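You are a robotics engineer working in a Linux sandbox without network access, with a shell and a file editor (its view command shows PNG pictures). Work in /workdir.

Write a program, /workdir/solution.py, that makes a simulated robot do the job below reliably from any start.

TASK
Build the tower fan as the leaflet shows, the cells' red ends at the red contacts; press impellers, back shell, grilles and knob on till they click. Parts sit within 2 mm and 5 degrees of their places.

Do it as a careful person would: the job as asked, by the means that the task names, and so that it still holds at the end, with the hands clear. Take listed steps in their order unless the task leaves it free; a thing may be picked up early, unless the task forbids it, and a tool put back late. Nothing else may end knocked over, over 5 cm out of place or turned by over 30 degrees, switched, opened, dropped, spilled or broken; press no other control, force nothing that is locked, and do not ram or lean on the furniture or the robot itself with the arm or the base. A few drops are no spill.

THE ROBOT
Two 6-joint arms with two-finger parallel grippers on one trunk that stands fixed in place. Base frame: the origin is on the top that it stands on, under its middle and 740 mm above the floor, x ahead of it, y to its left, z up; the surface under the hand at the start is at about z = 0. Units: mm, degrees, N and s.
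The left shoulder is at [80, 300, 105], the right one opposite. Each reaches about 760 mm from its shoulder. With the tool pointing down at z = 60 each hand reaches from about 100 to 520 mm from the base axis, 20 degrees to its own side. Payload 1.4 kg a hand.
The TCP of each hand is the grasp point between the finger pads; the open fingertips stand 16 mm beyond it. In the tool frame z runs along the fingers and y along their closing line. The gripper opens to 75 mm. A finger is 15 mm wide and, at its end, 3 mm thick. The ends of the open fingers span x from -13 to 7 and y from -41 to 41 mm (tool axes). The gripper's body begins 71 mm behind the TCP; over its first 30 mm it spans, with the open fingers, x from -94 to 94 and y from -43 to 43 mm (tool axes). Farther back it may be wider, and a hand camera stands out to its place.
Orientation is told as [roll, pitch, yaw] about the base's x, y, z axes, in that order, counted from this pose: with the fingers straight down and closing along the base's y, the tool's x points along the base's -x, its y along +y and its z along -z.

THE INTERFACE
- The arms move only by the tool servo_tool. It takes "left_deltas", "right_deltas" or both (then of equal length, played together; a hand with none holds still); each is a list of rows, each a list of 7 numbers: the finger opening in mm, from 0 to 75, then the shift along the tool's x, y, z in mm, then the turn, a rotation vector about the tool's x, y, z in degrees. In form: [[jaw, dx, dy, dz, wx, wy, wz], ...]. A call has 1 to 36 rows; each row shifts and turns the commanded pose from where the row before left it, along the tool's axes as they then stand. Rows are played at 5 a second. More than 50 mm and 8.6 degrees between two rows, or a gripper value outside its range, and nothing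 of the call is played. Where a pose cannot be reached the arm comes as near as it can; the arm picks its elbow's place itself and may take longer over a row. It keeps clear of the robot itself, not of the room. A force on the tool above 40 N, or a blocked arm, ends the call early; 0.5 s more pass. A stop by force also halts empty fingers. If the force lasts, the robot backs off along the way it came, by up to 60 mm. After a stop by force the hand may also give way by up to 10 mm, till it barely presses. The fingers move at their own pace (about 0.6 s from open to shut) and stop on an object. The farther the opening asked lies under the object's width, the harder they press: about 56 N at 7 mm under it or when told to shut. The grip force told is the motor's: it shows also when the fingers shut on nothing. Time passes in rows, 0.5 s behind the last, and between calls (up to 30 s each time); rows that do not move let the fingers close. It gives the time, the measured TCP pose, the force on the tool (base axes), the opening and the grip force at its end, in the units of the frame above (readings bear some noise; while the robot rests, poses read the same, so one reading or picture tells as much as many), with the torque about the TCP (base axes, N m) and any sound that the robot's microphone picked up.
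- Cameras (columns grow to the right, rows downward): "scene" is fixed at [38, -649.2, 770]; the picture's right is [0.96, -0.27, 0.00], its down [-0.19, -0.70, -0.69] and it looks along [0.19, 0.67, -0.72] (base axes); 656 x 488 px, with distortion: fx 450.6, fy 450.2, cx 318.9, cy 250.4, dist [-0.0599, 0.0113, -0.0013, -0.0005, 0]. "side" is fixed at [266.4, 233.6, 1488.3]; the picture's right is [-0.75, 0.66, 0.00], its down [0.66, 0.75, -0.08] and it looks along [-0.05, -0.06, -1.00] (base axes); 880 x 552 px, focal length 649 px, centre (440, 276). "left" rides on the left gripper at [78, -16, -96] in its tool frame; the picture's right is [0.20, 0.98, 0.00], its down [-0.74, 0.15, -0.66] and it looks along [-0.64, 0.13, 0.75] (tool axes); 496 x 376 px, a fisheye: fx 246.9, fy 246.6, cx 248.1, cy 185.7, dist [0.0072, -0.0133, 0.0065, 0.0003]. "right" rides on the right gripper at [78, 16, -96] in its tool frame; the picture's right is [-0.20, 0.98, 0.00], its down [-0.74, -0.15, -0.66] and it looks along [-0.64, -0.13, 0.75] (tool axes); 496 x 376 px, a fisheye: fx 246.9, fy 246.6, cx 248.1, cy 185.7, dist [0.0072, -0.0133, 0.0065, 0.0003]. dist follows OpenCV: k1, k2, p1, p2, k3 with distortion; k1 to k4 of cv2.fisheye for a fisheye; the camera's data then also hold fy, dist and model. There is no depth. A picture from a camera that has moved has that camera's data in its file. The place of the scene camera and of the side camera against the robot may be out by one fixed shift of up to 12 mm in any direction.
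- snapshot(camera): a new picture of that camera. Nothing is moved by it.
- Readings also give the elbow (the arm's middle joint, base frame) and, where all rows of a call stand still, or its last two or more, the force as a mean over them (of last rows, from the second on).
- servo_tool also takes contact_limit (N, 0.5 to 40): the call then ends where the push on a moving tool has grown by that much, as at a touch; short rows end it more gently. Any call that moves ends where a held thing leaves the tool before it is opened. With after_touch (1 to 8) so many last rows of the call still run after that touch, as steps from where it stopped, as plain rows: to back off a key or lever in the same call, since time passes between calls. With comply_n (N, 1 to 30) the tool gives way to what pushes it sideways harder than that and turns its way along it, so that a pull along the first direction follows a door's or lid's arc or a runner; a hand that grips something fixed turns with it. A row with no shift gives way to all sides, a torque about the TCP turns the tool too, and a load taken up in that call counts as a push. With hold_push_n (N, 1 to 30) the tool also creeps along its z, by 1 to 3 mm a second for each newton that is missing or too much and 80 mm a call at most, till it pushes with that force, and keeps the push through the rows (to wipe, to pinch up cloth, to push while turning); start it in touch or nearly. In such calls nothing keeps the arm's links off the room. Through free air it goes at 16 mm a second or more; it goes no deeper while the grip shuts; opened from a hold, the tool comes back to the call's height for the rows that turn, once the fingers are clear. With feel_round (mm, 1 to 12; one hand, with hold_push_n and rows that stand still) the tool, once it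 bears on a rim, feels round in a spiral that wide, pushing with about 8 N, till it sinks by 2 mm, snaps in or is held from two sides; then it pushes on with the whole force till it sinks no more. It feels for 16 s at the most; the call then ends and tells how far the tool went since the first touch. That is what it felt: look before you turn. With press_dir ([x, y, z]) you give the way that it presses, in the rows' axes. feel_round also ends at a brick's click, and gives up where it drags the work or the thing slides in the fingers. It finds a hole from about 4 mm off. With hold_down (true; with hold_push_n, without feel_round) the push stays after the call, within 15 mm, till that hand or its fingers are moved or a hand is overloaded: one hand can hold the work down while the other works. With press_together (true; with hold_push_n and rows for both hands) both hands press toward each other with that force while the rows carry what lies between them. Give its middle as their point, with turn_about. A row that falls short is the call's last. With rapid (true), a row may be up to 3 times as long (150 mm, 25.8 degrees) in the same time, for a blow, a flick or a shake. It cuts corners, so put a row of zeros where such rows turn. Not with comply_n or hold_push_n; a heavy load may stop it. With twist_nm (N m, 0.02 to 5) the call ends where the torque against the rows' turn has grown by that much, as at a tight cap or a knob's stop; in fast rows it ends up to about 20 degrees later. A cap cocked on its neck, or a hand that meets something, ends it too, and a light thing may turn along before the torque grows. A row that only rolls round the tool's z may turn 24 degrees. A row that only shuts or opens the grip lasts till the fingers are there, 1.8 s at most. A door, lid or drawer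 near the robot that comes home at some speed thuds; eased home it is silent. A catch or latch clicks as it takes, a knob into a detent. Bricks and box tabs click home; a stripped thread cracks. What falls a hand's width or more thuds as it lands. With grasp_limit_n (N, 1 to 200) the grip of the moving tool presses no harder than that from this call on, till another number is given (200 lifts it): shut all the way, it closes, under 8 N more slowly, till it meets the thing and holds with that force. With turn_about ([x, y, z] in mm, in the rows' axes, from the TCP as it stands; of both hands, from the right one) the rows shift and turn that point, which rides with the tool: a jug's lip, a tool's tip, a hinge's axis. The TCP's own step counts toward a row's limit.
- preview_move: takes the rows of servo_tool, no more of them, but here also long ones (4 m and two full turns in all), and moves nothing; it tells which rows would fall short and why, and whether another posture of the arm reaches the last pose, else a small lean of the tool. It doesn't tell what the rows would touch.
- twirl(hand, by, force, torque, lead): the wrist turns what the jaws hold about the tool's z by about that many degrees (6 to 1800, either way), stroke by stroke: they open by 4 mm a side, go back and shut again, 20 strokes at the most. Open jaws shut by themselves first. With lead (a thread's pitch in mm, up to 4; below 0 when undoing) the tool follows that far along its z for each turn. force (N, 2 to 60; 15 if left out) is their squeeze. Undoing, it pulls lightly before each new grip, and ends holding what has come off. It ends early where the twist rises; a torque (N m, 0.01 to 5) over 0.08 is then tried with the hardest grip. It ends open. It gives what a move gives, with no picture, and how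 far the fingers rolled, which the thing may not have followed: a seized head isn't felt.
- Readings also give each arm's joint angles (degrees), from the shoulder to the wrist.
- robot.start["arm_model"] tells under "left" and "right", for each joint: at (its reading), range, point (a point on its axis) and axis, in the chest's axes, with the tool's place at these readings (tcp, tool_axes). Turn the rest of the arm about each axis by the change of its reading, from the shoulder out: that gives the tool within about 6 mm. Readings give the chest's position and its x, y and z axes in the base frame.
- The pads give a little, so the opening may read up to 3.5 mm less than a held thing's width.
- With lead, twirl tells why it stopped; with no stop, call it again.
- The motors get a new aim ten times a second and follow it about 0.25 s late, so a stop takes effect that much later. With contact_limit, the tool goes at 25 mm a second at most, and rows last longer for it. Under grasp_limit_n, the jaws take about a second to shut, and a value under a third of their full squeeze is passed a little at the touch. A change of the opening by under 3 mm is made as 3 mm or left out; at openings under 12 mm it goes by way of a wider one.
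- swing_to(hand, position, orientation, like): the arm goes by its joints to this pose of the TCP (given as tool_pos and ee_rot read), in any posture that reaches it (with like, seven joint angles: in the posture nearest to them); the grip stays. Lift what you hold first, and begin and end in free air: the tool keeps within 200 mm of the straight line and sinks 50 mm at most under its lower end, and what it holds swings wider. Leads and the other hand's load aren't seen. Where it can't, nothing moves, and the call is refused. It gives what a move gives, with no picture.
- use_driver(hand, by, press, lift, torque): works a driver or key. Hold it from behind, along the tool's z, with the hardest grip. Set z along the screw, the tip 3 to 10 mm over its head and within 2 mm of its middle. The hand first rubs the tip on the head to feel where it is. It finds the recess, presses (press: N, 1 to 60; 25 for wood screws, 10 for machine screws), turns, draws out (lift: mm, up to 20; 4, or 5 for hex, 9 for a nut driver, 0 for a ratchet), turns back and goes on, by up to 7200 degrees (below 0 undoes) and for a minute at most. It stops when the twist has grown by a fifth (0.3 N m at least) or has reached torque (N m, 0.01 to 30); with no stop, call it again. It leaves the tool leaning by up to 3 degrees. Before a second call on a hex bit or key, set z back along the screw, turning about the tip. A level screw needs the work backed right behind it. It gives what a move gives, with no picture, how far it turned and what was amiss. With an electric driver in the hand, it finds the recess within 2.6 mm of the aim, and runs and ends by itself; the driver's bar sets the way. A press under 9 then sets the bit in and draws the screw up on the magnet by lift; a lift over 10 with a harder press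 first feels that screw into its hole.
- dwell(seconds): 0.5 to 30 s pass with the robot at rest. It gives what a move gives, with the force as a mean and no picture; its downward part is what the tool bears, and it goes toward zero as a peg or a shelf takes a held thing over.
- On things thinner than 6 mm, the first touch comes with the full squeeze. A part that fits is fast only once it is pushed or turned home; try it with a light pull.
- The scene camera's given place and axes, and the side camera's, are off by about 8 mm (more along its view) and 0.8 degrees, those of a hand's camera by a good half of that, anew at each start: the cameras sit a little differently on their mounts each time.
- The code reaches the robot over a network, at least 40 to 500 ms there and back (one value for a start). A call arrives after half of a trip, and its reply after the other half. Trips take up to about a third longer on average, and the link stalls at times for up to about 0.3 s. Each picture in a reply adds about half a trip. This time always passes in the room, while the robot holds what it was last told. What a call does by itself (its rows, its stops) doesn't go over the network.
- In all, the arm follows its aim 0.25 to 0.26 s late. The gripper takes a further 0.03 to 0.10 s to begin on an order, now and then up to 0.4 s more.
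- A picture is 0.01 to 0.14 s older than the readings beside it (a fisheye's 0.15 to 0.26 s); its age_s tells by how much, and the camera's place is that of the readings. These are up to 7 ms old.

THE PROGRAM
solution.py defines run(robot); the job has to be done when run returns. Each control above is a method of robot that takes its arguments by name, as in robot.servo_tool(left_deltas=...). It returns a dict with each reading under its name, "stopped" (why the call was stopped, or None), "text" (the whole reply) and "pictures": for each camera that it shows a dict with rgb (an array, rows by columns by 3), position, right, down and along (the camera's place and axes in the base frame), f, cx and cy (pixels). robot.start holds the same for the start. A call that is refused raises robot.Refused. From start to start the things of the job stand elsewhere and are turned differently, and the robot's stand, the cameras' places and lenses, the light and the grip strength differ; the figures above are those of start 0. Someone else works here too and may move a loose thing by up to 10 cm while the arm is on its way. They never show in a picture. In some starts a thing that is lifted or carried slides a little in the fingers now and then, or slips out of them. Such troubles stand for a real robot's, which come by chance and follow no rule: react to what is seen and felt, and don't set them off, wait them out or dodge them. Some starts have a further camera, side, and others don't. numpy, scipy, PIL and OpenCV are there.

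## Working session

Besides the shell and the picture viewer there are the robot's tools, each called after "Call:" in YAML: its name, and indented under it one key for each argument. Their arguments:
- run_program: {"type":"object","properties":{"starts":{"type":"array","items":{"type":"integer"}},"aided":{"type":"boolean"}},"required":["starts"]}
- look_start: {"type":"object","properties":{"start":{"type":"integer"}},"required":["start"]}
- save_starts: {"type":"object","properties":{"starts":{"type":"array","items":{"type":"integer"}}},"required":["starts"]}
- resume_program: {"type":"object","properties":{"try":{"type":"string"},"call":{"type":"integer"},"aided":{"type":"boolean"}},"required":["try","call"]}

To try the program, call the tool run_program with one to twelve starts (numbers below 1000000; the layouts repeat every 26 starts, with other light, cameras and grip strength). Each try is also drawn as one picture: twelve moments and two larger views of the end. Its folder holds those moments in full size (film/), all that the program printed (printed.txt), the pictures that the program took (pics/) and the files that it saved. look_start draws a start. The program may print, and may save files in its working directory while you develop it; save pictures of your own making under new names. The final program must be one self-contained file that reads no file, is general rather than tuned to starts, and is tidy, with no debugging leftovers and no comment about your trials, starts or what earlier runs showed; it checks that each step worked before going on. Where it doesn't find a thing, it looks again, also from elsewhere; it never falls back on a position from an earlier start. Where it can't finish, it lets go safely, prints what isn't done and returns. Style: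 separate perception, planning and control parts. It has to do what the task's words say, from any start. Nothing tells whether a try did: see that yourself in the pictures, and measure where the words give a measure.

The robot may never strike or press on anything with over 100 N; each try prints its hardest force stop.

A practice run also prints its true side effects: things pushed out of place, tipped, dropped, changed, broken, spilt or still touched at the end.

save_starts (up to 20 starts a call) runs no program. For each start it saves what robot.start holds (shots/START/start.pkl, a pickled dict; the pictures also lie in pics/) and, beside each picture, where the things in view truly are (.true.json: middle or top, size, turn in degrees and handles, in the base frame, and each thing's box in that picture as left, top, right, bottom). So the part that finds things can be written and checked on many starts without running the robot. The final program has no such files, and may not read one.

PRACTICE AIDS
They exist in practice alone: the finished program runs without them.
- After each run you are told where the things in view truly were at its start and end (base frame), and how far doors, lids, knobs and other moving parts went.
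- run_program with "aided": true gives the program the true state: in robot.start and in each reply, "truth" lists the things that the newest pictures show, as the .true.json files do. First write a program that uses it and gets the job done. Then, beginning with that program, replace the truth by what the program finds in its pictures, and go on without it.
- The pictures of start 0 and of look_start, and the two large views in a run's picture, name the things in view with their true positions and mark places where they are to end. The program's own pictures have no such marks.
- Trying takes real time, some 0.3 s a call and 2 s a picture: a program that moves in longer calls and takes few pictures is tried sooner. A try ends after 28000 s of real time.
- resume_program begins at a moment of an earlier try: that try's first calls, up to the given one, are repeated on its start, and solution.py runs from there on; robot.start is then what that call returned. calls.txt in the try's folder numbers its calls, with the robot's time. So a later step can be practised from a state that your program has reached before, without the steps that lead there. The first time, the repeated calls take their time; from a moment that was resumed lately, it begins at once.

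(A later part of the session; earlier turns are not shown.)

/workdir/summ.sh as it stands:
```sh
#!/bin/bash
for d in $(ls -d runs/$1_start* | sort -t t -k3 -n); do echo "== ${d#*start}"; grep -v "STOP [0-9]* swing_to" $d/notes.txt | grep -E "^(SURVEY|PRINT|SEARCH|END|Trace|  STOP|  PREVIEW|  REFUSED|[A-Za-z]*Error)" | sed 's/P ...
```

Call:
run_program:
  starts: [52,53,59,61,66,67,68,69,72,73,74,75]
  aided: true

```text
start 52: the program ran to its end; ended at 1281 s after 939 calls; force stops 0; side effects: none; picture: runs/025_start52/film.png
truly, at the start (base frame, mm): tower fan motor middle [151.0, 450.0, 20.0], turned 158.0 degrees; air duct middle [159.0, -46.0, 13.0], turned 29.0 degrees; tower fan motor middle [513.0, 507.0, 20.0], turned 20.0 degrees; air duct middle [201.0, -200.0, 13.0], turned 16.0 degrees; tower fan motor middle [252.0, 446.0, 20.0], turned 152.0 degrees; air duct middle [345.0, -344.0, 13.0], turned 18.0 degrees; red-tipped cell middle [332.0, 369.0, 17.0], turned -78.0 degrees; red-tipped cell middle [538.0, 389.0, 9.0], turned -43.0 degrees; control board middle [468.0, -158.0, 26.0], turned 75.0 degrees; impeller middle [457.0, 245.0, 7.0], turned -2.0 degrees; impeller middle [443.0, 346.0, 7.0], turned -135.0 degrees; impeller middle [314.0, 566.0, 7.0], turned 86.0 degrees; tower fan back shell middle [383.0, 138.0, 21.0], turned -89.0 degrees; speed knob middle [396.0, -222.0, 8.0], turned -150.0 degrees; inlet grille middle [341.0, -118.0, 6.0], turned 146.0 degrees; inlet grille middle [227.0, -379.0, 6.0], turned 1.0 degrees
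truly, at the end (base frame, mm): tower fan motor middle [280.0, -14.0, 29.0], turned -6.0 degrees; air duct middle [281.0, 110.0, 50.0], turned 14.0 degrees; tower fan motor middle [280.0, 110.0, 29.0], turned 20.0 degrees; air duct middle [280.0, -14.0, 50.0], turned 94.0 degrees; tower fan motor middle [280.0, 48.0, 29.0], turned 32.0 degrees; air duct middle [281.0, 48.0, 50.0], turned 126.0 degrees; red-tipped cell middle [265.0, 183.0, 30.0], turned -90.0 degrees; red-tipped cell middle [295.0, 183.0, 30.0], turned -90.0 degrees; control board middle [281.0, 241.0, 48.0], turned -90.0 degrees; impeller middle [280.0, 48.0, 49.0], turned 136.0 degrees; impeller middle [280.0, -14.0, 49.0], turned -53.0 degrees; tower fan back shell middle [280.0, 109.0, 47.0], turned -90.0 degrees; speed knob middle [281.0, 241.0, 72.0], turned -150.0 degrees; inlet grille middle [280.0, 110.0, 70.0], turned -4.0 degrees; inlet grille middle [281.0, -14.0, 70.0], turned 136.0 degrees; inlet grille middle [280.0, 48.0, 70.0], turned -47.0 degrees

start 53: the program ran to its end; ended at 1116 s after 820 calls; force stops 0; side effects: none; picture: runs/025_start53/film.png
truly, at the start (base frame, mm): tower fan motor middle [121.0, -31.0, 20.0], turned 117.0 degrees; air duct middle [48.0, -460.0, 13.0], turned -143.0 degrees; tower fan motor middle [269.0, 387.0, 20.0], turned 143.0 degrees; air duct middle [2.0, -127.0, 13.0], turned -74.0 degrees; tower fan motor middle [173.0, 303.0, 20.0], turned 160.0 degrees; air duct middle [354.0, -259.0, 13.0], turned 75.0 degrees; red-tipped cell middle [352.0, 201.0, 17.0], turned 100.0 degrees; red-tipped cell middle [466.0, 309.0, 9.0], turned -69.0 degrees; control board middle [344.0, -342.0, 26.0], turned -172.0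 degrees; impeller middle [124.0, 165.0, 7.0], turned -2.0 degrees; impeller middle [264.0, 291.0, 7.0], turned 180.0 degrees; impeller middle [364.0, 331.0, 7.0], turned -113.0 degrees; tower fan back shell middle [345.0, -4.0, 21.0], turned 94.0 degrees; speed knob middle [433.0, -494.0, 8.0], turned 3.0 degrees; inlet grille middle [212.0, -304.0, 6.0], turned 162.0 degrees; inlet grille middle [174.0, -447.0, 6.0], turned 16.0 degrees
truly, at the end (base frame, mm): tower fan motor middle [230.0, -165.0, 29.0], turned 162.0 degrees; air duct middle [229.0, -103.0, 50.0], turned 82.0 degrees; tower fan motor middle [229.0, -41.0, 29.0], turned 39.0 degrees; air duct middle [230.0, -165.0, 50.0], turned -177.0 degrees; tower fan motor middle [229.0, -103.0, 29.0], turned 161.0 degrees; air duct middle [229.0, -41.0, 50.0], turned 166.0 degrees; red-tipped cell middle [214.0, 32.0, 30.0], turned -90.0 degrees; red-tipped cell middle [244.0, 32.0, 30.0], turned -90.0 degrees; impeller middle [230.0, -165.0, 49.0], turned -53.0 degrees; impeller middle [229.0, -41.0, 49.0], turned 90.0 degrees; impeller middle [229.0, -103.0, 49.0], turned 157.0 degrees; tower fan back shell middle [230.0, -41.0, 47.0], turned -90.0 degrees; speed knob middle [229.0, 90.0, 72.0], turned 123.0 degrees; inlet grille middle [230.0, -164.0, 70.0], turned -63.0 degrees; inlet grille middle [230.0, -102.0, 70.0], turned -179.0 degrees; inlet grille middle [230.0, -40.0, 70.0], turned 6.0 degrees

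start 59: the program ran to its end; ended at 1483 s after 1089 calls; force stops 0; side effects: none; picture: runs/025_start59/film.png
truly, at the start (base frame, mm): tower fan motor middle [255.0, 241.0, 20.0], turned -66.0 degrees; air duct middle [133.0, -584.0, 13.0], turned -121.0 degrees; tower fan motor middle [113.0, 69.0, 20.0], turned 88.0 degrees; air duct middle [354.0, -526.0, 13.0], turned 13.0 degrees; tower fan motor middle [469.0, 173.0, 20.0], turned -147.0 degrees; air duct middle [255.0, -648.0, 13.0], turned 129.0 degrees; red-tipped cell middle [340.0, 56.0, 9.0], turned 2.0 degrees; red-tipped cell middle [587.0, 72.0, 9.0], turned -94.0 degrees; control board middle [439.0, -510.0, 26.0], turned -5.0 degrees; impeller middle [174.0, -14.0, 7.0], turned 134.0 degrees; impeller middle [363.0, 8.0, 7.0], turned -103.0 degrees; impeller middle [383.0, 259.0, 7.0], turned 94.0 degrees; tower fan back shell middle [417.0, -212.0, 21.0], turned -70.0 degrees; speed knob middle [214.0, -575.0, 8.0], turned 63.0 degrees; inlet grille middle [169.0, -263.0, 6.0], turned -127.0 degrees; inlet grille middle [548.0, -510.0, 6.0], turned -171.0 degrees
truly, at the end (base frame, mm): tower fan motor middle [281.0, -313.0, 29.0], turned 85.0 degrees; air duct middle [281.0, -189.0, 50.0], turned 45.0 degrees; tower fan motor middle [280.0, -189.0, 29.0], turned 103.0 degrees; air duct middle [281.0, -313.0, 50.0], turned -47.0 degrees; tower fan motor middle [280.0, -251.0, 29.0], turned -178.0 degrees; air duct middle [281.0, -251.0, 50.0], turned -20.0 degrees; red-tipped cell middle [265.0, -116.0, 30.0], turned -90.0 degrees; red-tipped cell middle [296.0, -116.0, 30.0], turned -90.0 degrees; control board middle [280.0, -58.0, 48.0], turned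 90.0 degrees; impeller middle [280.0, -251.0, 49.0], turned 154.0 degrees; impeller middle [280.0, -189.0, 49.0], turned -87.0 degrees; impeller middle [281.0, -313.0, 49.0], turned -129.0 degrees; tower fan back shell middle [281.0, -189.0, 47.0], turned -90.0 degrees; speed knob middle [280.0, -58.0, 72.0], turned -147.0 degrees; inlet grille middle [281.0, -313.0, 70.0], turned 66.0 degrees; inlet grille middle [281.0, -251.0, 70.0], turned -69.0 degrees

start 61: the program ran to its end; ended at 1374 s after 922 calls; force stops 0; side effects: none; picture: runs/025_start61/film.png
truly, at the start (base frame, mm): tower fan motor middle [223.0, 384.0, 20.0], turned 137.0 degrees; air duct middle [343.0, -136.0, 13.0], turned 154.0 degrees; tower fan motor middle [233.0, 577.0, 20.0], turned -51.0 degrees; air duct middle [525.0, -277.0, 13.0], turned -93.0 degrees; tower fan motor middle [443.0, 514.0, 20.0], turned -1.0 degrees; air duct middle [312.0, -316.0, 13.0], turned -19.0 degrees; red-tipped cell middle [354.0, 430.0, 17.0], turned -96.0 degrees; red-tipped cell middle [398.0, 426.0, 17.0], turned -96.0 degrees; control board middle [464.0, -55.0, 26.0], turned -120.0 degrees; impeller middle [201.0, 78.0, 7.0], turned 30.0 degrees; impeller middle [586.0, 342.0, 7.0], turned -66.0 degrees; impeller middle [391.0, 605.0, 7.0], turned -37.0 degrees; tower fan back shell middle [415.0, 148.0, 21.0], turned -77.0 degrees; speed knob middle [290.0, -210.0, 8.0], turned -149.0 degrees; inlet grille middle [128.0, 59.0, 6.0], turned 1.0 degrees; inlet grille middle [99.0, -114.0, 6.0], turned 85.0 degrees
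truly, at the end (base frame, mm): tower fan motor middle [280.0, 111.0, 29.0], turned 18.0 degrees; air duct middle [280.0, 48.0, 50.0], turned -145.0 degrees; tower fan motor middle [279.0, 49.0, 29.0], turned 159.0 degrees; air duct middle [280.0, 111.0, 50.0], turned -1.0 degrees; tower fan motor middle [280.0, -13.0, 29.0], turned 135.0 degrees; air duct middle [280.0, -13.0, 50.0], turned 72.0 degrees; red-tipped cell middle [265.0, 184.0, 30.0], turned -90.0 degrees; red-tipped cell middle [295.0, 184.0, 30.0], turned -90.0 degrees; control board middle [280.0, 241.0, 48.0], turned -90.0 degrees; impeller middle [280.0, 111.0, 49.0], turned 74.0 degrees; impeller middle [280.0, -13.0, 49.0], turned -156.0 degrees; impeller middle [279.0, 49.0, 49.0], turned 98.0 degrees; tower fan back shell middle [280.0, 110.0, 47.0], turned -90.0 degrees; speed knob middle [280.0, 241.0, 72.0], turned -121.0 degrees; inlet grille middle [280.0, 111.0, 70.0], turned -14.0 degrees; inlet grille middle [279.0, -13.0, 70.0], turned 115.0 degrees

start 66: the program ran to its end; ended at 1363 s after 932 calls; force stops 0; side effects: none; picture: runs/025_start66/film.png
truly, at the start (base frame, mm): tower fan motor middle [558.0, 338.0, 20.0], turned 74.0 degrees; air duct middle [455.0, -180.0, 13.0], turned 16.0 degrees; tower fan motor middle [97.0, 434.0, 20.0], turned 120.0 degrees; air duct middle [603.0, -266.0, 13.0], turned -63.0 degrees; tower fan motor middle [455.0, 381.0, 20.0], turned 36.0 degrees; air duct middle [253.0, -485.0, 13.0], turned 9.0 degrees; red-tipped cell middle [332.0, 273.0, 17.0], turned -114.0 degrees; red-tipped cell middle [372.0, 255.0, 17.0], turned -114.0 degrees; control board middle [381.0, -170.0, 26.0], turned 150.0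 degrees; impeller middle [211.0, 12.0, 7.0], turned -92.0 degrees; impeller middle [175.0, 275.0, 7.0], turned -96.0 degrees; impeller middle [214.0, 500.0, 7.0], turned 103.0 degrees; tower fan back shell middle [414.0, 41.0, 21.0], turned 111.0 degrees; speed knob middle [402.0, -341.0, 8.0], turned 12.0 degrees; inlet grille middle [122.0, 21.0, 6.0], turned 52.0 degrees; inlet grille middle [109.0, -99.0, 6.0], turned -2.0 degrees
truly, at the end (base frame, mm): tower fan motor middle [281.0, -113.0, 29.0], turned -17.0 degrees; air duct middle [281.0, 11.0, 50.0], turned 25.0 degrees; tower fan motor middle [280.0, -51.0, 29.0], turned 0.0 degrees; air duct middle [280.0, -112.0, 50.0], turned 3.0 degrees; tower fan motor middle [280.0, 11.0, 29.0], turned -66.0 degrees; air duct middle [281.0, -51.0, 50.0], turned 139.0 degrees; red-tipped cell middle [265.0, 84.0, 30.0], turned -90.0 degrees; red-tipped cell middle [296.0, 84.0, 30.0], turned -90.0 degrees; control board middle [281.0, 142.0, 48.0], turned -90.0 degrees; impeller middle [281.0, -113.0, 49.0], turned -169.0 degrees; impeller middle [280.0, -51.0, 49.0], turned -81.0 degrees; tower fan back shell middle [280.0, 11.0, 47.0], turned -90.0 degrees; speed knob middle [281.0, 142.0, 72.0], turned 27.0 degrees; inlet grille middle [280.0, -51.0, 70.0], turned 81.0 degrees; inlet grille middle [280.0, -113.0, 70.0], turned 13.0 degrees; inlet grille middle [280.0, 11.0, 70.0], turned 92.0 degrees

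start 67: the program ran to its end; ended at 1120 s after 858 calls; force stops 0; side effects: none; picture: runs/025_start67/film.png
truly, at the start (base frame, mm): tower fan motor middle [190.0, 243.0, 20.0], turned 110.0 degrees; air duct middle [400.0, -268.0, 13.0], turned 91.0 degrees; tower fan motor middle [239.0, 532.0, 20.0], turned 95.0 degrees; air duct middle [416.0, -161.0, 13.0], turned -157.0 degrees; tower fan motor middle [175.0, 327.0, 20.0], turned 84.0 degrees; air duct middle [177.0, -345.0, 13.0], turned 15.0 degrees; red-tipped cell middle [346.0, 331.0, 9.0], turned -36.0 degrees; red-tipped cell middle [428.0, 352.0, 9.0], turned 128.0 degrees; control board middle [176.0, -101.0, 26.0], turned 176.0 degrees; impeller middle [146.0, 90.0, 7.0], turned 26.0 degrees; impeller middle [632.0, 257.0, 7.0], turned -77.0 degrees; impeller middle [300.0, 464.0, 7.0], turned -77.0 degrees; tower fan back shell middle [412.0, 54.0, 21.0], turned 92.0 degrees; speed knob middle [321.0, -457.0, 8.0], turned -99.0 degrees; inlet grille middle [197.0, -466.0, 6.0], turned -180.0 degrees; inlet grille middle [309.0, -340.0, 6.0], turned -148.0 degrees
truly, at the end (base frame, mm): tower fan motor middle [280.0, -52.0, 29.0], turned 17.0 degrees; air duct middle [280.0, -52.0, 50.0], turned -178.0 degrees; tower fan motor middle [280.0, 10.0, 29.0], turned 5.0 degrees; air duct middle [280.0, 11.0, 50.0], turned -79.0 degrees; tower fan motor middle [280.0, -113.0, 29.0], turned 85.0 degrees; air duct middle [279.0, -113.0, 50.0], turned 165.0 degrees; red-tipped cell middle [264.0, 83.0, 30.0], turned -90.0 degrees; red-tipped cell middle [295.0, 83.0, 30.0], turned -90.0 degrees; control board middle [280.0, 141.0, 48.0], turned -90.0 degrees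; impeller middle [280.0, -52.0, 49.0], turned 41.0 degrees; impeller middle [280.0, -113.0, 49.0], turned -121.0 degrees; impeller middle [280.0, 10.0, 49.0], turned 152.0 degrees; tower fan back shell middle [280.0, 10.0, 47.0], turned -90.0 degrees; speed knob middle [280.0, 141.0, 72.0], turned -10.0 degrees; inlet grille middle [280.0, -51.0, 70.0], turned -45.0 degrees; inlet grille middle [280.0, -113.0, 70.0], turned -43.0 degrees

start 68: the program ran to its end; ended at 1197 s after 873 calls; force stops 0; side effects: none; picture: runs/025_start68/film.png
truly, at the start (base frame, mm): tower fan motor middle [243.0, 491.0, 20.0], turned -40.0 degrees; air duct middle [300.0, -264.0, 13.0], turned -45.0 degrees; tower fan motor middle [-33.0, 486.0, 20.0], turned 164.0 degrees; air duct middle [367.0, 66.0, 13.0], turned 9.0 degrees; tower fan motor middle [273.0, 642.0, 20.0], turned 164.0 degrees; air duct middle [230.0, -126.0, 13.0], turned 135.0 degrees; red-tipped cell middle [233.0, 567.0, 9.0], turned 173.0 degrees; red-tipped cell middle [412.0, 537.0, 9.0], turned -49.0 degrees; control board middle [63.0, 127.0, 26.0], turned 43.0 degrees; impeller middle [301.0, 392.0, 7.0], turned -168.0 degrees; impeller middle [-68.0, 402.0, 7.0], turned -73.0 degrees; impeller middle [106.0, 594.0, 7.0], turned -94.0 degrees; tower fan back shell middle [282.0, 196.0, 21.0], turned -94.0 degrees; speed knob middle [305.0, -61.0, 8.0], turned 163.0 degrees; inlet grille middle [374.0, -127.0, 6.0], turned 109.0 degrees; inlet grille middle [125.0, -36.0, 6.0], turned -139.0 degrees
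truly, at the end (base frame, mm): tower fan motor middle [180.0, 86.0, 29.0], turned -174.0 degrees; air duct middle [180.0, 86.0, 50.0], turned 32.0 degrees; tower fan motor middle [180.0, 148.0, 29.0], turned -47.0 degrees; air duct middle [181.0, 210.0, 50.0], turned 43.0 degrees; tower fan motor middle [180.0, 210.0, 29.0], turned -15.0 degrees; air duct middle [181.0, 148.0, 50.0], turned 15.0 degrees; red-tipped cell middle [196.0, 283.0, 30.0], turned -90.0 degrees; red-tipped cell middle [165.0, 283.0, 30.0], turned -90.0 degrees; control board middle [181.0, 341.0, 48.0], turned -90.0 degrees; impeller middle [180.0, 148.0, 49.0], turned 57.0 degrees; impeller middle [180.0, 210.0, 49.0], turned 122.0 degrees; impeller middle [180.0, 86.0, 49.0], turned 102.0 degrees; tower fan back shell middle [181.0, 209.0, 47.0], turned -90.0 degrees; speed knob middle [181.0, 341.0, 72.0], turned -123.0 degrees; inlet grille middle [180.0, 148.0, 70.0], turned 168.0 degrees; inlet grille middle [181.0, 210.0, 70.0], turned -154.0 degrees

start 69: the program ran to its end; ended at 1333 s after 983 calls; force stops 0; side effects: none; picture: runs/025_start69/film.png
truly, at the start (base frame, mm): tower fan motor middle [171.0, 248.0, 20.0], turned 176.0 degrees; air duct middle [124.0, -101.0, 13.0], turned -20.0 degrees; tower fan motor middle [292.0, 320.0, 20.0], turned 102.0 degrees; air duct middle [331.0, -359.0, 13.0], turned -102.0 degrees; tower fan motor middle [145.0, 494.0, 20.0], turned 158.0 degrees; air duct middle [332.0, -265.0, 13.0], turned -93.0 degrees; red-tipped cell middle [438.0, 460.0, 9.0], turned 31.0 degrees; red-tipped cell middle [534.0, 316.0, 9.0], turned 121.0 degrees; control board middle [437.0, -358.0, 26.0], turned -149.0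 degrees; impeller middle [189.0, 145.0, 7.0], turned 162.0 degrees; impeller middle [385.0, 359.0, 7.0], turned -128.0 degrees; impeller middle [358.0, 517.0, 7.0], turned -170.0 degrees; tower fan back shell middle [392.0, 22.0, 21.0], turned -83.0 degrees; speed knob middle [470.0, -267.0, 8.0], turned 21.0 degrees; inlet grille middle [143.0, 4.0, 6.0], turned 114.0 degrees; inlet grille middle [238.0, -294.0, 6.0], turned -44.0 degrees
truly, at the end (base frame, mm): tower fan motor middle [280.0, 11.0, 29.0], turned 72.0 degrees; air duct middle [279.0, 11.0, 50.0], turned -36.0 degrees; air duct middle [279.0, -113.0, 50.0], turned 7.0 degrees; tower fan motor middle [280.0, -50.0, 29.0], turned 7.0 degrees; air duct middle [280.0, -50.0, 50.0], turned -4.0 degrees; red-tipped cell middle [265.0, 84.0, 30.0], turned -90.0 degrees; control board middle [280.0, 142.0, 48.0], turned -90.0 degrees; impeller middle [280.0, -113.0, 49.0], turned -69.0 degrees; impeller middle [280.0, -50.0, 49.0], turned -114.0 degrees; impeller middle [280.0, 11.0, 49.0], turned 68.0 degrees; tower fan back shell middle [280.0, 11.0, 47.0], turned -90.0 degrees; speed knob middle [280.0, 142.0, 72.0], turned 96.0 degrees; inlet grille middle [280.0, 12.0, 70.0], turned 99.0 degrees; inlet grille middle [279.0, -50.0, 70.0], turned 60.0 degrees; inlet grille middle [279.0, -112.0, 70.0], turned -60.0 degrees; cell rest middle [430.0, 270.0, 6.0], turned -90.0 degrees

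start 72: the program ran to its end; ended at 2957 s after 2185 calls; force stops 0; side effects: none; picture: runs/025_start72/film.png
truly, at the start (base frame, mm): tower fan motor middle [465.0, 19.0, 20.0], turned 13.0 degrees; air duct middle [308.0, -302.0, 13.0], turned 16.0 degrees; tower fan motor middle [314.0, 450.0, 20.0], turned -137.0 degrees; air duct middle [187.0, -70.0, 13.0], turned -52.0 degrees; tower fan motor middle [252.0, 365.0, 20.0], turned 13.0 degrees; air duct middle [198.0, -423.0, 13.0], turned -55.0 degrees; red-tipped cell middle [319.0, 245.0, 9.0], turned -53.0 degrees; red-tipped cell middle [422.0, 409.0, 9.0], turned 142.0 degrees; control board middle [346.0, -511.0, 26.0], turned 151.0 degrees; impeller middle [95.0, -9.0, 7.0], turned 63.0 degrees; impeller middle [184.0, 229.0, 7.0], turned -66.0 degrees; impeller middle [112.0, 544.0, 7.0], turned 70.0 degrees; tower fan back shell middle [390.0, 10.0, 21.0], turned -90.0 degrees; speed knob middle [414.0, -353.0, 8.0], turned 7.0 degrees; inlet grille middle [398.0, -223.0, 6.0], turned 77.0 degrees; inlet grille middle [196.0, -221.0, 6.0], turned 48.0 degrees
truly, at the end (base frame, mm): tower fan motor middle [281.0, -113.0, 29.0], turned -63.0 degrees; air duct middle [281.0, -49.0, 50.0], turned 87.0 degrees; tower fan motor middle [281.0, -50.0, 28.0], turned 107.0 degrees; air duct middle [281.0, 12.0, 50.0], turned -46.0 degrees; tower fan motor middle [281.0, 12.0, 29.0], turned -90.0 degrees; air duct middle [281.0, -113.0, 50.0], turned 96.0 degrees; red-tipped cell middle [265.0, 85.0, 30.0], turned -90.0 degrees; red-tipped cell middle [297.0, 85.0, 30.0], turned -90.0 degrees; control board middle [280.0, 143.0, 48.0], turned -90.0 degrees; impeller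 middle [281.0, -113.0, 49.0], turned 116.0 degrees; impeller middle [281.0, 12.0, 49.0], turned -168.0 degrees; impeller middle [281.0, -50.0, 49.0], turned 15.0 degrees; tower fan back shell middle [387.0, 66.0, 21.0], turned -93.0 degrees; speed knob middle [414.0, -353.0, 8.0], turned 7.0 degrees; inlet grille middle [398.0, -223.0, 6.0], turned 77.0 degrees; inlet grille middle [196.0, -221.0, 6.0], turned 48.0 degrees

start 73: the program ran to its end; ended at 1533 s after 841 calls; force stops 0; side effects: none; picture: runs/025_start73/film.png
truly, at the start (base frame, mm): tower fan motor middle [372.0, 568.0, 20.0], turned -83.0 degrees; air duct middle [141.0, 136.0, 13.0], turned 160.0 degrees; tower fan motor middle [146.0, 245.0, 20.0], turned -104.0 degrees; air duct middle [264.0, -102.0, 13.0], turned 119.0 degrees; tower fan motor middle [305.0, 677.0, 20.0], turned 53.0 degrees; air duct middle [319.0, -224.0, 13.0], turned 45.0 degrees; red-tipped cell middle [308.0, 498.0, 9.0], turned -144.0 degrees; red-tipped cell middle [495.0, 507.0, 9.0], turned 164.0 degrees; control board middle [178.0, -58.0, 26.0], turned -93.0 degrees; impeller middle [294.0, 424.0, 7.0], turned 81.0 degrees; impeller middle [136.0, 372.0, 7.0], turned -46.0 degrees; impeller middle [48.0, 555.0, 7.0], turned -123.0 degrees; tower fan back shell middle [378.0, 201.0, 21.0], turned -89.0 degrees; speed knob middle [478.0, 202.0, 8.0], turned 178.0 degrees; inlet grille middle [372.0, -5.0, 6.0], turned -85.0 degrees; inlet grille middle [508.0, -153.0, 6.0], turned 11.0 degrees
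truly, at the end (base frame, mm): tower fan motor middle [280.0, 86.0, 29.0], turned 144.0 degrees; air duct middle [280.0, 148.0, 50.0], turned -60.0 degrees; tower fan motor middle [280.0, 210.0, 29.0], turned 167.0 degrees; air duct middle [280.0, 210.0, 50.0], turned 15.0 degrees; air duct middle [280.0, 86.0, 50.0], turned 126.0 degrees; red-tipped cell middle [265.0, 283.0, 30.0], turned -90.0 degrees; red-tipped cell middle [295.0, 283.0, 30.0], turned -90.0 degrees; control board middle [280.0, 341.0, 48.0], turned 90.0 degrees; impeller middle [280.0, 148.0, 49.0], turned -68.0 degrees; impeller middle [280.0, 210.0, 49.0], turned -136.0 degrees; impeller middle [280.0, 86.0, 49.0], turned 61.0 degrees; tower fan back shell middle [280.0, 210.0, 47.0], turned -90.0 degrees; speed knob middle [280.0, 341.0, 72.0], turned -2.0 degrees; inlet grille middle [280.0, 148.0, 70.0], turned 5.0 degrees; inlet grille middle [280.0, 86.0, 70.0], turned 86.0 degrees; inlet grille middle [280.0, 210.0, 70.0], turned 62.0 degrees

start 74: the program ran to its end; ended at 1392 s after 936 calls; force stops 0; side effects: none; picture: runs/025_start74/film.png
truly, at the start (base frame, mm): tower fan motor middle [601.0, 495.0, 20.0], turned 39.0 degrees; air duct middle [157.0, 249.0, 13.0], turned 78.0 degrees; tower fan motor middle [126.0, 413.0, 20.0], turned 28.0 degrees; air duct middle [357.0, -84.0, 13.0], turned -42.0 degrees; tower fan motor middle [43.0, 562.0, 20.0], turned 142.0 degrees; air duct middle [357.0, -294.0, 13.0], turned -141.0 degrees; red-tipped cell middle [354.0, 547.0, 9.0], turned -96.0 degrees; red-tipped cell middle [441.0, 391.0, 9.0], turned -17.0 degrees; control board middle [314.0, -180.0, 26.0], turned -9.0 degrees; impeller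 middle [229.0, 451.0, 7.0], turned 166.0 degrees; impeller middle [417.0, 537.0, 7.0], turned -114.0 degrees; impeller middle [191.0, 655.0, 7.0], turned 8.0 degrees; tower fan back shell middle [385.0, 183.0, 21.0], turned -88.0 degrees; speed knob middle [146.0, 76.0, 8.0], turned 108.0 degrees; inlet grille middle [124.0, -64.0, 6.0], turned 130.0 degrees; inlet grille middle [246.0, -242.0, 6.0], turned 92.0 degrees
truly, at the end (base frame, mm): tower fan motor middle [281.0, 212.0, 29.0], turned -46.0 degrees; air duct middle [281.0, 212.0, 50.0], turned -15.0 degrees; tower fan motor middle [281.0, 150.0, 29.0], turned -76.0 degrees; air duct middle [281.0, 149.0, 50.0], turned 169.0 degrees; tower fan motor middle [281.0, 88.0, 29.0], turned -38.0 degrees; air duct middle [281.0, 88.0, 50.0], turned -48.0 degrees; red-tipped cell middle [295.0, 285.0, 30.0], turned -90.0 degrees; red-tipped cell middle [264.0, 285.0, 30.0], turned -90.0 degrees; control board middle [280.0, 342.0, 48.0], turned 90.0 degrees; impeller middle [281.0, 212.0, 49.0], turned 32.0 degrees; impeller middle [281.0, 150.0, 49.0], turned 102.0 degrees; impeller middle [281.0, 88.0, 49.0], turned -158.0 degrees; tower fan back shell middle [280.0, 211.0, 47.0], turned -90.0 degrees; speed knob middle [280.0, 342.0, 72.0], turned -86.0 degrees; inlet grille middle [280.0, 150.0, 70.0], turned 115.0 degrees; inlet grille middle [280.0, 212.0, 70.0], turned 93.0 degrees

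start 75: the program ran to its end; ended at 1301 s after 964 calls; force stops 0; side effects: none; picture: runs/025_start75/film.png
truly, at the start (base frame, mm): tower fan motor middle [53.0, 114.0, 20.0], turned 149.0 degrees; air duct middle [371.0, -418.0, 13.0], turned 2.0 degrees; tower fan motor middle [196.0, 385.0, 20.0], turned -106.0 degrees; air duct middle [395.0, -304.0, 13.0], turned 74.0 degrees; tower fan motor middle [163.0, 99.0, 20.0], turned 157.0 degrees; air duct middle [201.0, -344.0, 13.0], turned 126.0 degrees; red-tipped cell middle [270.0, 137.0, 9.0], turned -97.0 degrees; red-tipped cell middle [525.0, 141.0, 9.0], turned 163.0 degrees; control board middle [277.0, -495.0, 26.0], turned 61.0 degrees; impeller middle [346.0, 142.0, 7.0], turned -40.0 degrees; impeller middle [481.0, 320.0, 7.0], turned -36.0 degrees; impeller middle [494.0, 246.0, 7.0], turned 101.0 degrees; tower fan back shell middle [424.0, -58.0, 21.0], turned -78.0 degrees; speed knob middle [468.0, -360.0, 8.0], turned 64.0 degrees; inlet grille middle [143.0, -63.0, 6.0], turned 173.0 degrees; inlet grille middle [549.0, -442.0, 6.0], turned -11.0 degrees
truly, at the end (base frame, mm): tower fan motor middle [281.0, -213.0, 29.0], turned 73.0 degrees; air duct middle [281.0, -152.0, 50.0], turned 106.0 degrees; tower fan motor middle [281.0, -90.0, 29.0], turned 89.0 degrees; air duct middle [281.0, -90.0, 50.0], turned 164.0 degrees; tower fan motor middle [281.0, -152.0, 29.0], turned -158.0 degrees; air duct middle [281.0, -213.0, 50.0], turned -87.0 degrees; red-tipped cell middle [266.0, -17.0, 30.0], turned -90.0 degrees; red-tipped cell middle [296.0, -17.0, 30.0], turned -90.0 degrees; impeller middle [281.0, -90.0, 49.0], turned -102.0 degrees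; impeller middle [281.0, -213.0, 49.0], turned -83.0 degrees; impeller middle [281.0, -152.0, 49.0], turned 8.0 degrees; tower fan back shell middle [281.0, -90.0, 47.0], turned -90.0 degrees; inlet grille middle [281.0, -90.0, 70.0], turned -172.0 degrees; inlet grille middle [280.0, -214.0, 70.0], turned -146.0 degrees; inlet grille middle [280.0, -152.0, 70.0], turned 67.0 degrees; cell rest middle [430.0, 170.0, 6.0], turned -90.0 degrees
```

```bash
cd /workdir && ./summ.sh 025 150 | head -150
```

```text
== 52
SURVEY n 65 {} cpu 45
the impeller is not where it was.
SEARCH impeller 5 calls
the grille has slid in the fingers.
PRINT The fan is built.
END t 1280.70 calls 939 pics 182 cpu 188
== 53
SURVEY n 66 {} cpu 52
the right hand does not get down to its place.
PRINT The fan is built.
END t 1116.30 calls 820 pics 161 cpu 146
== 59
SURVEY n 79 {} cpu 55
the duct is not where it was.
SEARCH duct 4 calls
the left hand does not get down to its place.
the right hand has come down on something.
PRINT The fan is built.
END t 1482.70 calls 1089 pics 196 cpu 306
== 61
SURVEY n 65 {} cpu 45
PRINT The fan is built.
END t 1374.00 calls 922 pics 181 cpu 177
== 66
SURVEY n 66 {} cpu 47
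the motor is not where it was.
the duct is not where it was.
SEARCH duct 4 calls
PRINT The fan is built.
END t 1362.90 calls 932 pics 177 cpu 185
== 67
SURVEY n 74 {} cpu 48
the motor is not where it was.
PRINT The fan is built.
END t 1120.00 calls 858 pics 168 cpu 171
== 68
SURVEY n 83 {} cpu 60
STOP 528 servo_tool {'stopped': None, 't': 763.2, 'left hand out of reach, approached as far as the arm can': "row 2 (row 2: the arm would meet the 
the left arm was stopped: left hand out of reach, approached as far as the arm can.
PRINT The fan is built.
END t 1196.50 calls 873 pics 168 cpu 162
== 69
SURVEY n 109 {} cpu 76
the impeller has slid in the fingers.
the duct is not where it was.
PRINT The fan is built.
END t 1333.10 calls 983 pics 186 cpu 200
== 72
SURVEY n 66 {} cpu 51
4  the back shell does not go in.
PRINT Not done, as a back shell could not be built in. Still to be built in: back shell, grille, knob.
END t 2956.40 calls 2185 pics 274 cpu 197
== 73
SURVEY n 64 {} cpu 48
PREVIEW 282 lower left hand would fall short: row 4 (row 4: the arm would meet the robot's body; short by 4.0 mm and 0.0 degrees; no clear posture r
the robot is in the way of its left arm.
STOP 412 servo_tool {'stopped': 'stopped in row 6 (left hand): the held thing left the tool; the commanded pose is now the measured one', 't': 808.3
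the left arm was stopped: stopped in row 6 (left hand): the held thing left the tool; the commanded pose is now the measured one.
SEARCH duct 7 calls
PRINT The fan is built.
END t 1532.90 calls 841 pics 167 cpu 168
== 74
SURVEY n 75 {} cpu 53
the back shell is not where it was.
SEARCH back shell 4 calls
PRINT The fan is built.
END t 1392.10 calls 936 pics 178 cpu 189
== 75
SURVEY n 73 {} cpu 56
there is less room round the cell than it seemed.
PRINT The fan is built.
END t 1301.40 calls 964 pics 183 cpu 229
```

```bash
cd /workdir && grep -n "BACK" runs/025_start72/notes.txt; awk '/^CELL/{f=1} f' runs/025_start72/notes.txt | grep -v "swing_to" | grep -E "^(CELL|BOARD|BACK|  DONE|  ASKEW|  sink|PRINT|   press)" | cut -c1-170 | head -70
```

```text
253:BACK SHELL L [390.5 9.9 0.0] -> seat [0.0 0.0] yaw 0 0 lean 0 roll 0.00  ease 19 ck 595 t 846
400:BACK SHELL R [383.5 13.3 0.0] -> seat [0.0 0.0] yaw 180 180 lean 8 roll 0.00  ease 18 ck 1114 t 1545
495:BACK SHELL L [383.1 13.6 0.0] -> seat [0.0 0.0] yaw 0 0 lean 16 roll 0.00  ease 11 ck 1393 t 1911
638:BACK SHELL R [384.7 8.6 0.0] -> seat [0.0 0.0] yaw 180 180 lean 0 roll 0.00  ease 4 ck 1798 t 2441
CELL L [318.6 244.5 0.0] -> seat [-73.5 -15.5] yaw 0 0 lean 0 roll 0.00  ease 20 ck 446 t 650
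  sink 4 h -0.97 16.02 [0.1 0.4 -1.0 -0.1 -0.1 0.1] [0.7 0.1 2.6]
   press 5 dz -0.67 [2.5 -1.2 4.8]
  DONE 0.95 0.87 [-0.4 -0.0 -0.5 0.0 1.0 0.0] [0.6 0.3 9.1] z[21.0, 38.0] tilt 0 yaw -90.0
CELL L [421.1 408.8 0.0] -> seat [-73.5 15.5] yaw 0 0 lean 0 roll -20  ease 9 ck 489 t 701
  sink 3 h 0.46 14.97 [0.1 -0.4 0.5 0.1 0.1 0.0] [-0.8 1.1 2.5]
   press 5 dz -1.28 [-0.4 -0.6 4.6]
  DONE 0.93 0.92 [-0.6 0.2 0.1 -0.0 1.2 -0.0] [0.3 0.0 9.1] z[19.0, 41.0] tilt 23 yaw -90.0
BOARD R [347.6 -512.9 0.0] -> seat [-131.5 0.0] yaw 180 180 lean 16 roll 0.00  ease 15 ck 526 t 756
  sink 4 h 0.04 12.57 [0.4 -1.1 0.0 -0.1 -0.1 0.1] [6.5 11.0 2.3]
   press 5 dz -1.31 [4.8 8.3 7.2]
  DONE 0.90 1.00 [0.2 0.3 0.0 0.0 -0.1 -0.1] [0.4 0.5 26.0] z[22.0, 73.0] tilt 0 yaw -90.0
BACK SHELL L [390.5 9.9 0.0] -> seat [0.0 0.0] yaw 0 0 lean 0 roll 0.00  ease 19 ck 595 t 846
  sink 3 h 10.63 17.70 [-1.8 -0.4 10.6 0.2 -0.0 0.0] [-3.9 3.0 3.7]
  sink 7 h 4.13 12.24 [-3.8 1.5 4.2 -0.0 1.8 0.1] [-4.4 5.5 6.6]
  sink 9 h 4.45 12.66 [-1.8 0.1 4.5 -0.5 1.9 -0.2] [-3.4 5.0 6.8]
  sink 6 h 4.29 12.45 [-3.2 0.8 4.3 -0.0 1.4 0.0] [-3.7 4.4 7.1]
  sink 6 h 4.21 12.60 [-0.8 0.8 4.2 -0.1 0.8 0.2] [-3.9 5.7 8.0]
  sink 11 h 3.02 11.63 [-2.9 0.3 3.0 0.6 0.8 0.0] [0.3 -3.3 13.4]
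   press 14 dz -0.65 [-1.4 1.6 16.4]
   press 18 dz -0.24 [1.6 -3.0 21.6]
   press 22 dz -1.66 [0.7 -0.9 24.5]
   press 26 dz -0.85 [1.3 -2.9 29.1]
   press 30 dz -3.62 [1.5 -2.7 31.6]
   press 33 dz -0.57 [2.2 -2.1 37.1]
  sink 14 h 2.56 11.20 [-2.0 1.5 2.6 0.7 0.5 0.1] [1.6 -2.4 14.3]
   press 14 dz -0.51 [1.5 -1.7 17.7]
   press 18 dz -0.44 [0.3 -0.4 21.7]
   press 22 dz -1.77 [0.1 -0.4 25.1]
   press 26 dz -2.70 [0.3 -2.3 29.0]
   press 30 dz -1.91 [1.0 0.6 32.6]
   press 33 dz -0.31 [0.8 -0.6 36.5]
  sink 7 h 5.99 10.82 [12.6 1.1 5.9 -0.0 -3.5 0.0] [-2.0 4.6 7.7]
  sink 12 h 1.64 10.99 [2.1 -0.7 1.6 0.2 -0.3 -0.1] [-0.3 -2.9 14.4]
   press 14 dz -0.60 [-0.9 0.7 16.7]
   press 18 dz -0.43 [-0.6 0.1 20.5]
   press 22 dz -1.39 [-0.2 0.1 24.6]
   press 26 dz -2.70 [1.3 -2.2 27.9]
   press 30 dz -1.96 [0.2 -1.8 32.5]
   press 33 dz -0.47 [-0.4 0.2 35.9]
PRINT Trying again: the back shell does not go in.
  sink 7 h 16.81 19.18 [-0.0 0.9 16.8 0.2 -0.5 0.1] [-2.0 4.1 9.4]
BACK SHELL R [383.5 13.3 0.0] -> seat [0.0 0.0] yaw 180 180 lean 8 roll 0.00  ease 18 ck 1114 t 1545
  sink 1 h 10.66 17.85 [-0.2 0.4 10.7 0.6 0.4 0.0] [-3.3 -4.5 -1.0]
  sink 10 h 7.07 11.84 [-2.1 -0.6 7.1 -0.9 0.8 -0.2] [-4.1 -6.1 6.3]
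  sink 6 h 6.40 9.74 [-1.2 -0.4 6.4 -0.3 1.6 -0.0] [-3.3 -4.9 6.3]
  sink 7 h 6.14 9.69 [-2.3 -0.8 6.2 -0.6 1.7 0.1] [-3.0 -4.9 5.7]
  sink 4 h 7.61 10.99 [-0.1 -0.4 7.6 -1.2 1.6 -0.0] [-3.9 -5.9 6.1]
  sink 6 h 6.92 11.51 [-1.4 -1.5 6.9 -0.5 0.4 -0.1] [-4.2 -8.7 6.4]
  sink 6 h 7.53 10.70 [-2.1 0.0 7.5 -0.2 1.5 0.2] [-3.5 -6.0 6.2]
  sink 7 h 5.14 10.38 [-4.4 -1.0 5.2 -0.3 1.7 0.2] [-3.0 -4.2 6.7]
  sink 4 h 12.19 14.56 [1.3 1.1 12.2 0.3 -0.4 -0.0] [-4.2 -7.6 8.4]
PRINT Trying again: the back shell does not go in.
  sink 4 h -0.90 2.16 [1.2 0.1 -0.9 0.1 0.0 -0.2] [2.9 2.6 12.0]
BACK SHELL L [383.1 13.6 0.0] -> seat [0.0 0.0] yaw 0 0 lean 16 roll 0.00  ease 11 ck 1393 t 1911
  sink 3 h 10.96 15.61 [-3.6 1.6 11.0 1.3 -0.1 0.2] [-4.7 4.3 2.4]
  sink 6 h 3.39 12.00 [-2.4 0.6 3.4 -0.5 1.2 0.2] [-5.0 6.6 6.1]
   press 14 dz -0.98 [-1.0 0.7 16.3]
   press 18 dz -0.59 [0.9 -1.8 20.5]
   press 22 dz -1.55 [-1.5 0.6 24.5]
   press 26 dz -3.84 [0.2 -1.1 26.9]
   press 30 dz -0.99 [-1.7 0.5 30.4]
   press 33 dz -0.42 [-1.0 0.8 33.3]
  sink 6 h 3.15 10.29 [-1.5 0.3 3.2 0.9 0.3 0.0] [2.1 -7.3 8.8]
   press 14 dz -1.51 [1.5 -1.7 16.8]
   press 18 dz -0.60 [0.2 -0.3 20.7]
   press 22 dz -1.81 [-1.4 -0.4 23.2]
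   press 26 dz -3.30 [1.5 -2.0 27.3]
   press 30 dz -1.43 [0.1 -1.2 32.4]
   press 33 dz -0.36 [0.2 -1.1 35.5]
```

```bash
cd /workdir && grep -E "^(MOTOR|IMPELLER|DUCT|  DONE|  ASKEW)" runs/025_start72/notes.txt | cut -c1-200 | head -20; cat bk3.py; cat src/l_grasp.py | head -120
```

```text
MOTOR L [251.8 365.5 0.0] -> seat [-0.5 0.0] yaw 15 0 lean 0 roll 0.00  ease 20 ck 67 t 154
  DONE 0.98 1.00 [0.1 0.1 0.0 0.0 -0.1 -0.0] [1.0 0.0 19.1] z[9.0, 48.0] tilt 0 yaw -92.0
MOTOR L [314.6 450.4 0.0] -> seat [61.5 0.0] yaw 30 0 lean 0 roll 0.00  ease 20 ck 107 t 210
  DONE 1.00 1.00 [0.1 -0.4 0.6 0.1 -0.2 0.0] [0.9 -0.4 19.1] z[9.0, 48.0] tilt 0 yaw 103.0
MOTOR L [465.8 19.5 0.0] -> seat [123.5 0.0] yaw 345 0 lean 16 roll 0.00  ease 16 ck 147 t 262
  DONE 0.99 1.00 [-0.7 -0.3 0.6 -0.5 -0.1 0.1] [0.0 -1.3 19.1] z[9.0, 48.0] tilt 0 yaw -62.0
IMPELLER L [184.6 229.3 0.0] -> seat [-0.5 0.0] yaw 15 0 lean 0 roll 0.00  ease 20 ck 197 t 320
  DONE 0.96 1.00 [0.2 0.2 1.0 -0.1 -0.1 -0.5] [1.2 -0.1 7.6] z[42.0, 57.0] tilt 0 yaw -170.0
IMPELLER L [110.1 544.5 0.0] -> seat [61.5 0.0] yaw 330 0 lean 0 roll 0.00  ease 19 ck 231 t 365
  DONE 0.96 1.00 [0.3 -0.1 1.2 -0.1 -0.1 0.1] [0.7 -0.1 7.6] z[42.0, 57.0] tilt 0 yaw 11.0
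IMPELLER R [94.6 -9.1 0.0] -> seat [123.5 0.0] yaw 45 180 lean 0 roll 0.00  ease 12 ck 275 t 427
  DONE 0.99 1.00 [0.2 -0.3 1.5 0.2 0.2 -0.8] [-0.8 -0.0 7.6] z[42.0, 57.0] tilt 0 yaw 116.0
DUCT L [187.7 -69.7 0.0] -> seat [-0.5 0.0] yaw 270 0 lean 0 roll 0.00  ease 20 ck 315 t 481
  DONE 0.82 1.00 [0.2 0.3 0.4 0.1 -0.5 0.0] [0.1 -0.7 13.7] z[37.0, 63.0] tilt 0 yaw -52.0
DUCT R [308.9 -302.2 0.0] -> seat [61.5 0.0] yaw 0 180 lean 0 roll 0.00  ease 20 ck 364 t 547
  DONE 0.77 1.00 [-0.1 -0.1 0.4 -0.4 -0.0 0.0] [-1.0 -0.2 13.7] z[37.0, 63.0] tilt 0 yaw 105.0
DUCT R [197.2 -423.3 0.0] -> seat [123.5 0.0] yaw 300 180 lean 0 roll 0.00  ease 20 ck 401 t 593
  DONE 0.80 1.00 [-0.4 0.1 0.0 -0.4 0.4 0.0] [0.2 1.0 13.7] z[37.0, 63.0] tilt 0 yaw 95.0
  DONE 0.95 0.87 [-0.4 -0.0 -0.5 0.0 1.0 0.0] [0.6 0.3 9.1] z[21.0, 38.0] tilt 0 yaw -90.0
  DONE 0.93 0.92 [-0.6 0.2 0.1 -0.0 1.2 -0.0] [0.3 0.0 9.1] z[19.0, 41.0] tilt 23 yaw -90.0
from dev import *
import re
KD={k.name:k for k in KIT}; run=sys.argv[1]
for k in sys.argv[2].split(','):
    rigs,V,D=load(k,run,False); S=D['shell']; B=[Part(KD[n],p) for n,p in D['built']]; B=B[:[p.kind for p in B].index(BACK)] if any(p.kind is BACK for p in B) else B
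    L=open(f'runs/{run}_start{k}/notes.txt').read(); L=L[L.index('BACK SHELL'):]; L=L[:L.index('GRILLE')] if 'GRILLE' in L else L
    print('==',k,re.findall(r'BACK SHELL (.).*seat.*yaw (\d+ \d+ lean \d+)',L))
    byn={v.n:v for v in V}; last=None
    for l in L.split('\n'):
        if l.startswith('   load'): last=int(l.split()[1]); 
        if l.startswith('  sink') and float(l.split()[3])<5.5: print('  ',l.strip()[5:])
        if l.startswith('   load') and byn[last].tag in('press_home',):
            v=byn[last]; hs=fit_held(v.picture,BACK,v.rig.mount,v.load[1]).seen_at
            f=fit_assembly(v,S,B,hiding(v.picture,BACK,hs),True); print('        pic',last,twist_of(inv(f.seen_at)@hs).round(1))
        if 'heard' in l: print('        SNAP')
# ======================================================= planning: grasps and seats

@dataclass(frozen=True)
class Handling:
    """How a kind of part is held and built in."""
    height: float                                       # of the fingertips over the part's underside
    width: float                                        # that the gripper reads when it holds the part
    across: tuple                                       # the hand's yaws against the part; none if any will do
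    seat: float                                         # height of its underside in the front shell's frame
    clear: float                                        # this far over its seat it is clear of everything
    entries: tuple                                      # at these heights over it close fits begin
    slack: float                                        # how far off it may be aimed there
    release: float                                      # the fingers have room to open by this much in the shell
    clicks: bool
    mouth: float = 0.0                                  # height of those fits over its underside


HANDLING = {
    MOTOR: Handling(20, 48.7, (), -15.1, 19.5, (15.1,), 0.8, 11, False),
    IMPELLER: Handling(5, 33.0, (), 16.4, 12, (7,), 0.8, 11, True),
    DUCT: Handling(10.5, 47.0, (), 11.3, 24, (5.5,), 0.8, 11, False),
    CELL: Handling(5.5, 16.4, (0, 180), -4.1, 17, (12.5,), 0.6, 5.5, False),
    BOARD: Handling(7.5, 12.8, (0, 90, 180, 270), -3.0, 16.7, (7.2,), 0.5, 6, False),
    BACK: Handling(17, 59.6, (0, 180), 0.8, 54, (13, 5), 0.6, 11, True, COLLAR_FOOT),
    GRILLE: Handling(4.3, 56.6, (), 40, 15, (3,), 0.8, 11, True),
    KNOB: Handling(5, 20.5, (), 40, 14, (9,), 0.6, 11, True),
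}
SEATS = {MOTOR: [(x, 0) for x in WELLS], IMPELLER: [(x, 0) for x in WELLS], DUCT: [(x, 0) for x in WELLS],
         CELL: [(-73.5, -15.5), (-73.5, 15.5)], BOARD: [(BOARD_X, 0)], BACK: [(0, 0)],
         GRILLE: [(x, 0) for x in WELLS], KNOB: [(BOARD_X, 0)]}
FINGERTIP = np.array([-1.5, 0, 15.2])
HOVER = 55.0                                            # the hand looks at a part from this far over its grasp
APPROACH = 20.0                                         # and comes straight down to it from this far
SEAT_LEANS, TABLE_LEANS = (0, 8, 16), range(-32, 41, 8)
CELL_LENGTH = 63.0                                      # as the gripper reads it
EASY = 4.0                                              # a grasp of less ease is worth a detour


@dataclass(frozen=True)
class Grasp:
    """A way for an arm to hold a kind of part."""
    rig: Rig
    kind: Kind
    yaw: float                                          # of the hand against the part
    lean: float                                         # of the fingers, about their closing line
    roll: float = 0.0                                   # of the hand round a cell's axis
    shift: tuple = (0, 0)                               # of the hand from the part's middle
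    ease: float = 0.0

    @property
    def rolled(self):
        return CELL_AXIS @ flat(0, 0, 0, self.roll) @ inv(CELL_AXIS)

    @property
    def width(self):
        return CELL_LENGTH if self.kind is CELL and self.yaw % 180 else HANDLING[self.kind].width

    @property
    def opening(self):
        return min(75.0, self.width + 20 - 0.5 * abs(self.roll))

    def tool(self, frame):
        """The tool's pose on a part that lies at a level frame."""
        height = HANDLING[self.kind].height + 4 * abs(math.sin(self.lean * RAD)) + 0.05 * abs(self.roll)
        tips = frame @ self.rolled @ flat(0, 0, height, self.yaw) @ flat(*self.shift)
        return tips @ DOWN @ pose(turn=(0, -self.lean, 0)) @ pose(-FINGERTIP)

    def placing(self, held, frame):
        """The tool's pose that brings a part to a frame; held is the part's true pose in the tool's frame."""
        turn = yaw_of(inv(frame @ self.rolled) @ self.tool(frame) @ held)
        if HANDLING[self.kind].across:
            turn = self.kind.period * round(turn / self.kind.period)
        return frame @ self.rolled @ flat(0, 0, 0, turn) @ inv(held)

    def off_middle(self):
        """The grasp shifted in each way that the fingers allow."""
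        aside = 3 if self.opening - self.width > 15 else 0
        return [replace(self, shift=(x, y)) for x in (-5, 5) for y in {-aside, aside}]


@dataclass(frozen=True)
class Plan:
    """To take a part and bring it to a frame: its seat or, on the way there, a place on the table."""
    ease: float
    part: Part
    take: Grasp
    put: Grasp
    frame: np.ndarray
    seated: bool


def grasp_frame(kind, frame):
    """The frame that the grasps of a part on the table are counted in."""
    return frame if HANDLING[kind].across else flat(*frame[:3, 3])


def rated(space, grasp, tool, rise, hover, hand):
    """The grasp with its ease, for a tool that comes from hover mm over a pose, the last rise mm straight down.

    It counts less if it is like one that did not work.
    """
    rig = grasp.rig
    postures = [reach(rig, tool), reach(rig, raised(tool, rise))]
    if any(angles is None for angles in postures):
        return None
    margin, room = min(12, *(joint_margin(angles - rig.offset) for angles in postures)), 15
    for angles in postures + [stance(rig, raised(tool, hover))]:
        room = -99 if angles is None else min(room, space.room(angles, hand))
        if room < -12:
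            return None
    ease = min(room, 4 * room) + 0.5 * margin - 0.02 * abs(postures[0][5]) - 20 * space.world.blame(rig, tool)
    oddness = 0.3 * max(grasp.lean, -1.5 * grasp.lean) + 0.4 * (abs(grasp.roll) + norm(grasp.shift))
    return replace(grasp, ease=ease - oddness - 5 * (grasp.width == CELL_LENGTH))


def all_grasps(rig, kind, leans):
    return [Grasp(rig, kind, yaw, lean) for yaw in HANDLING[kind].across or range(0, 360, 15) for lean in leans]


def rated_on_table(space, grasp, frame):
```

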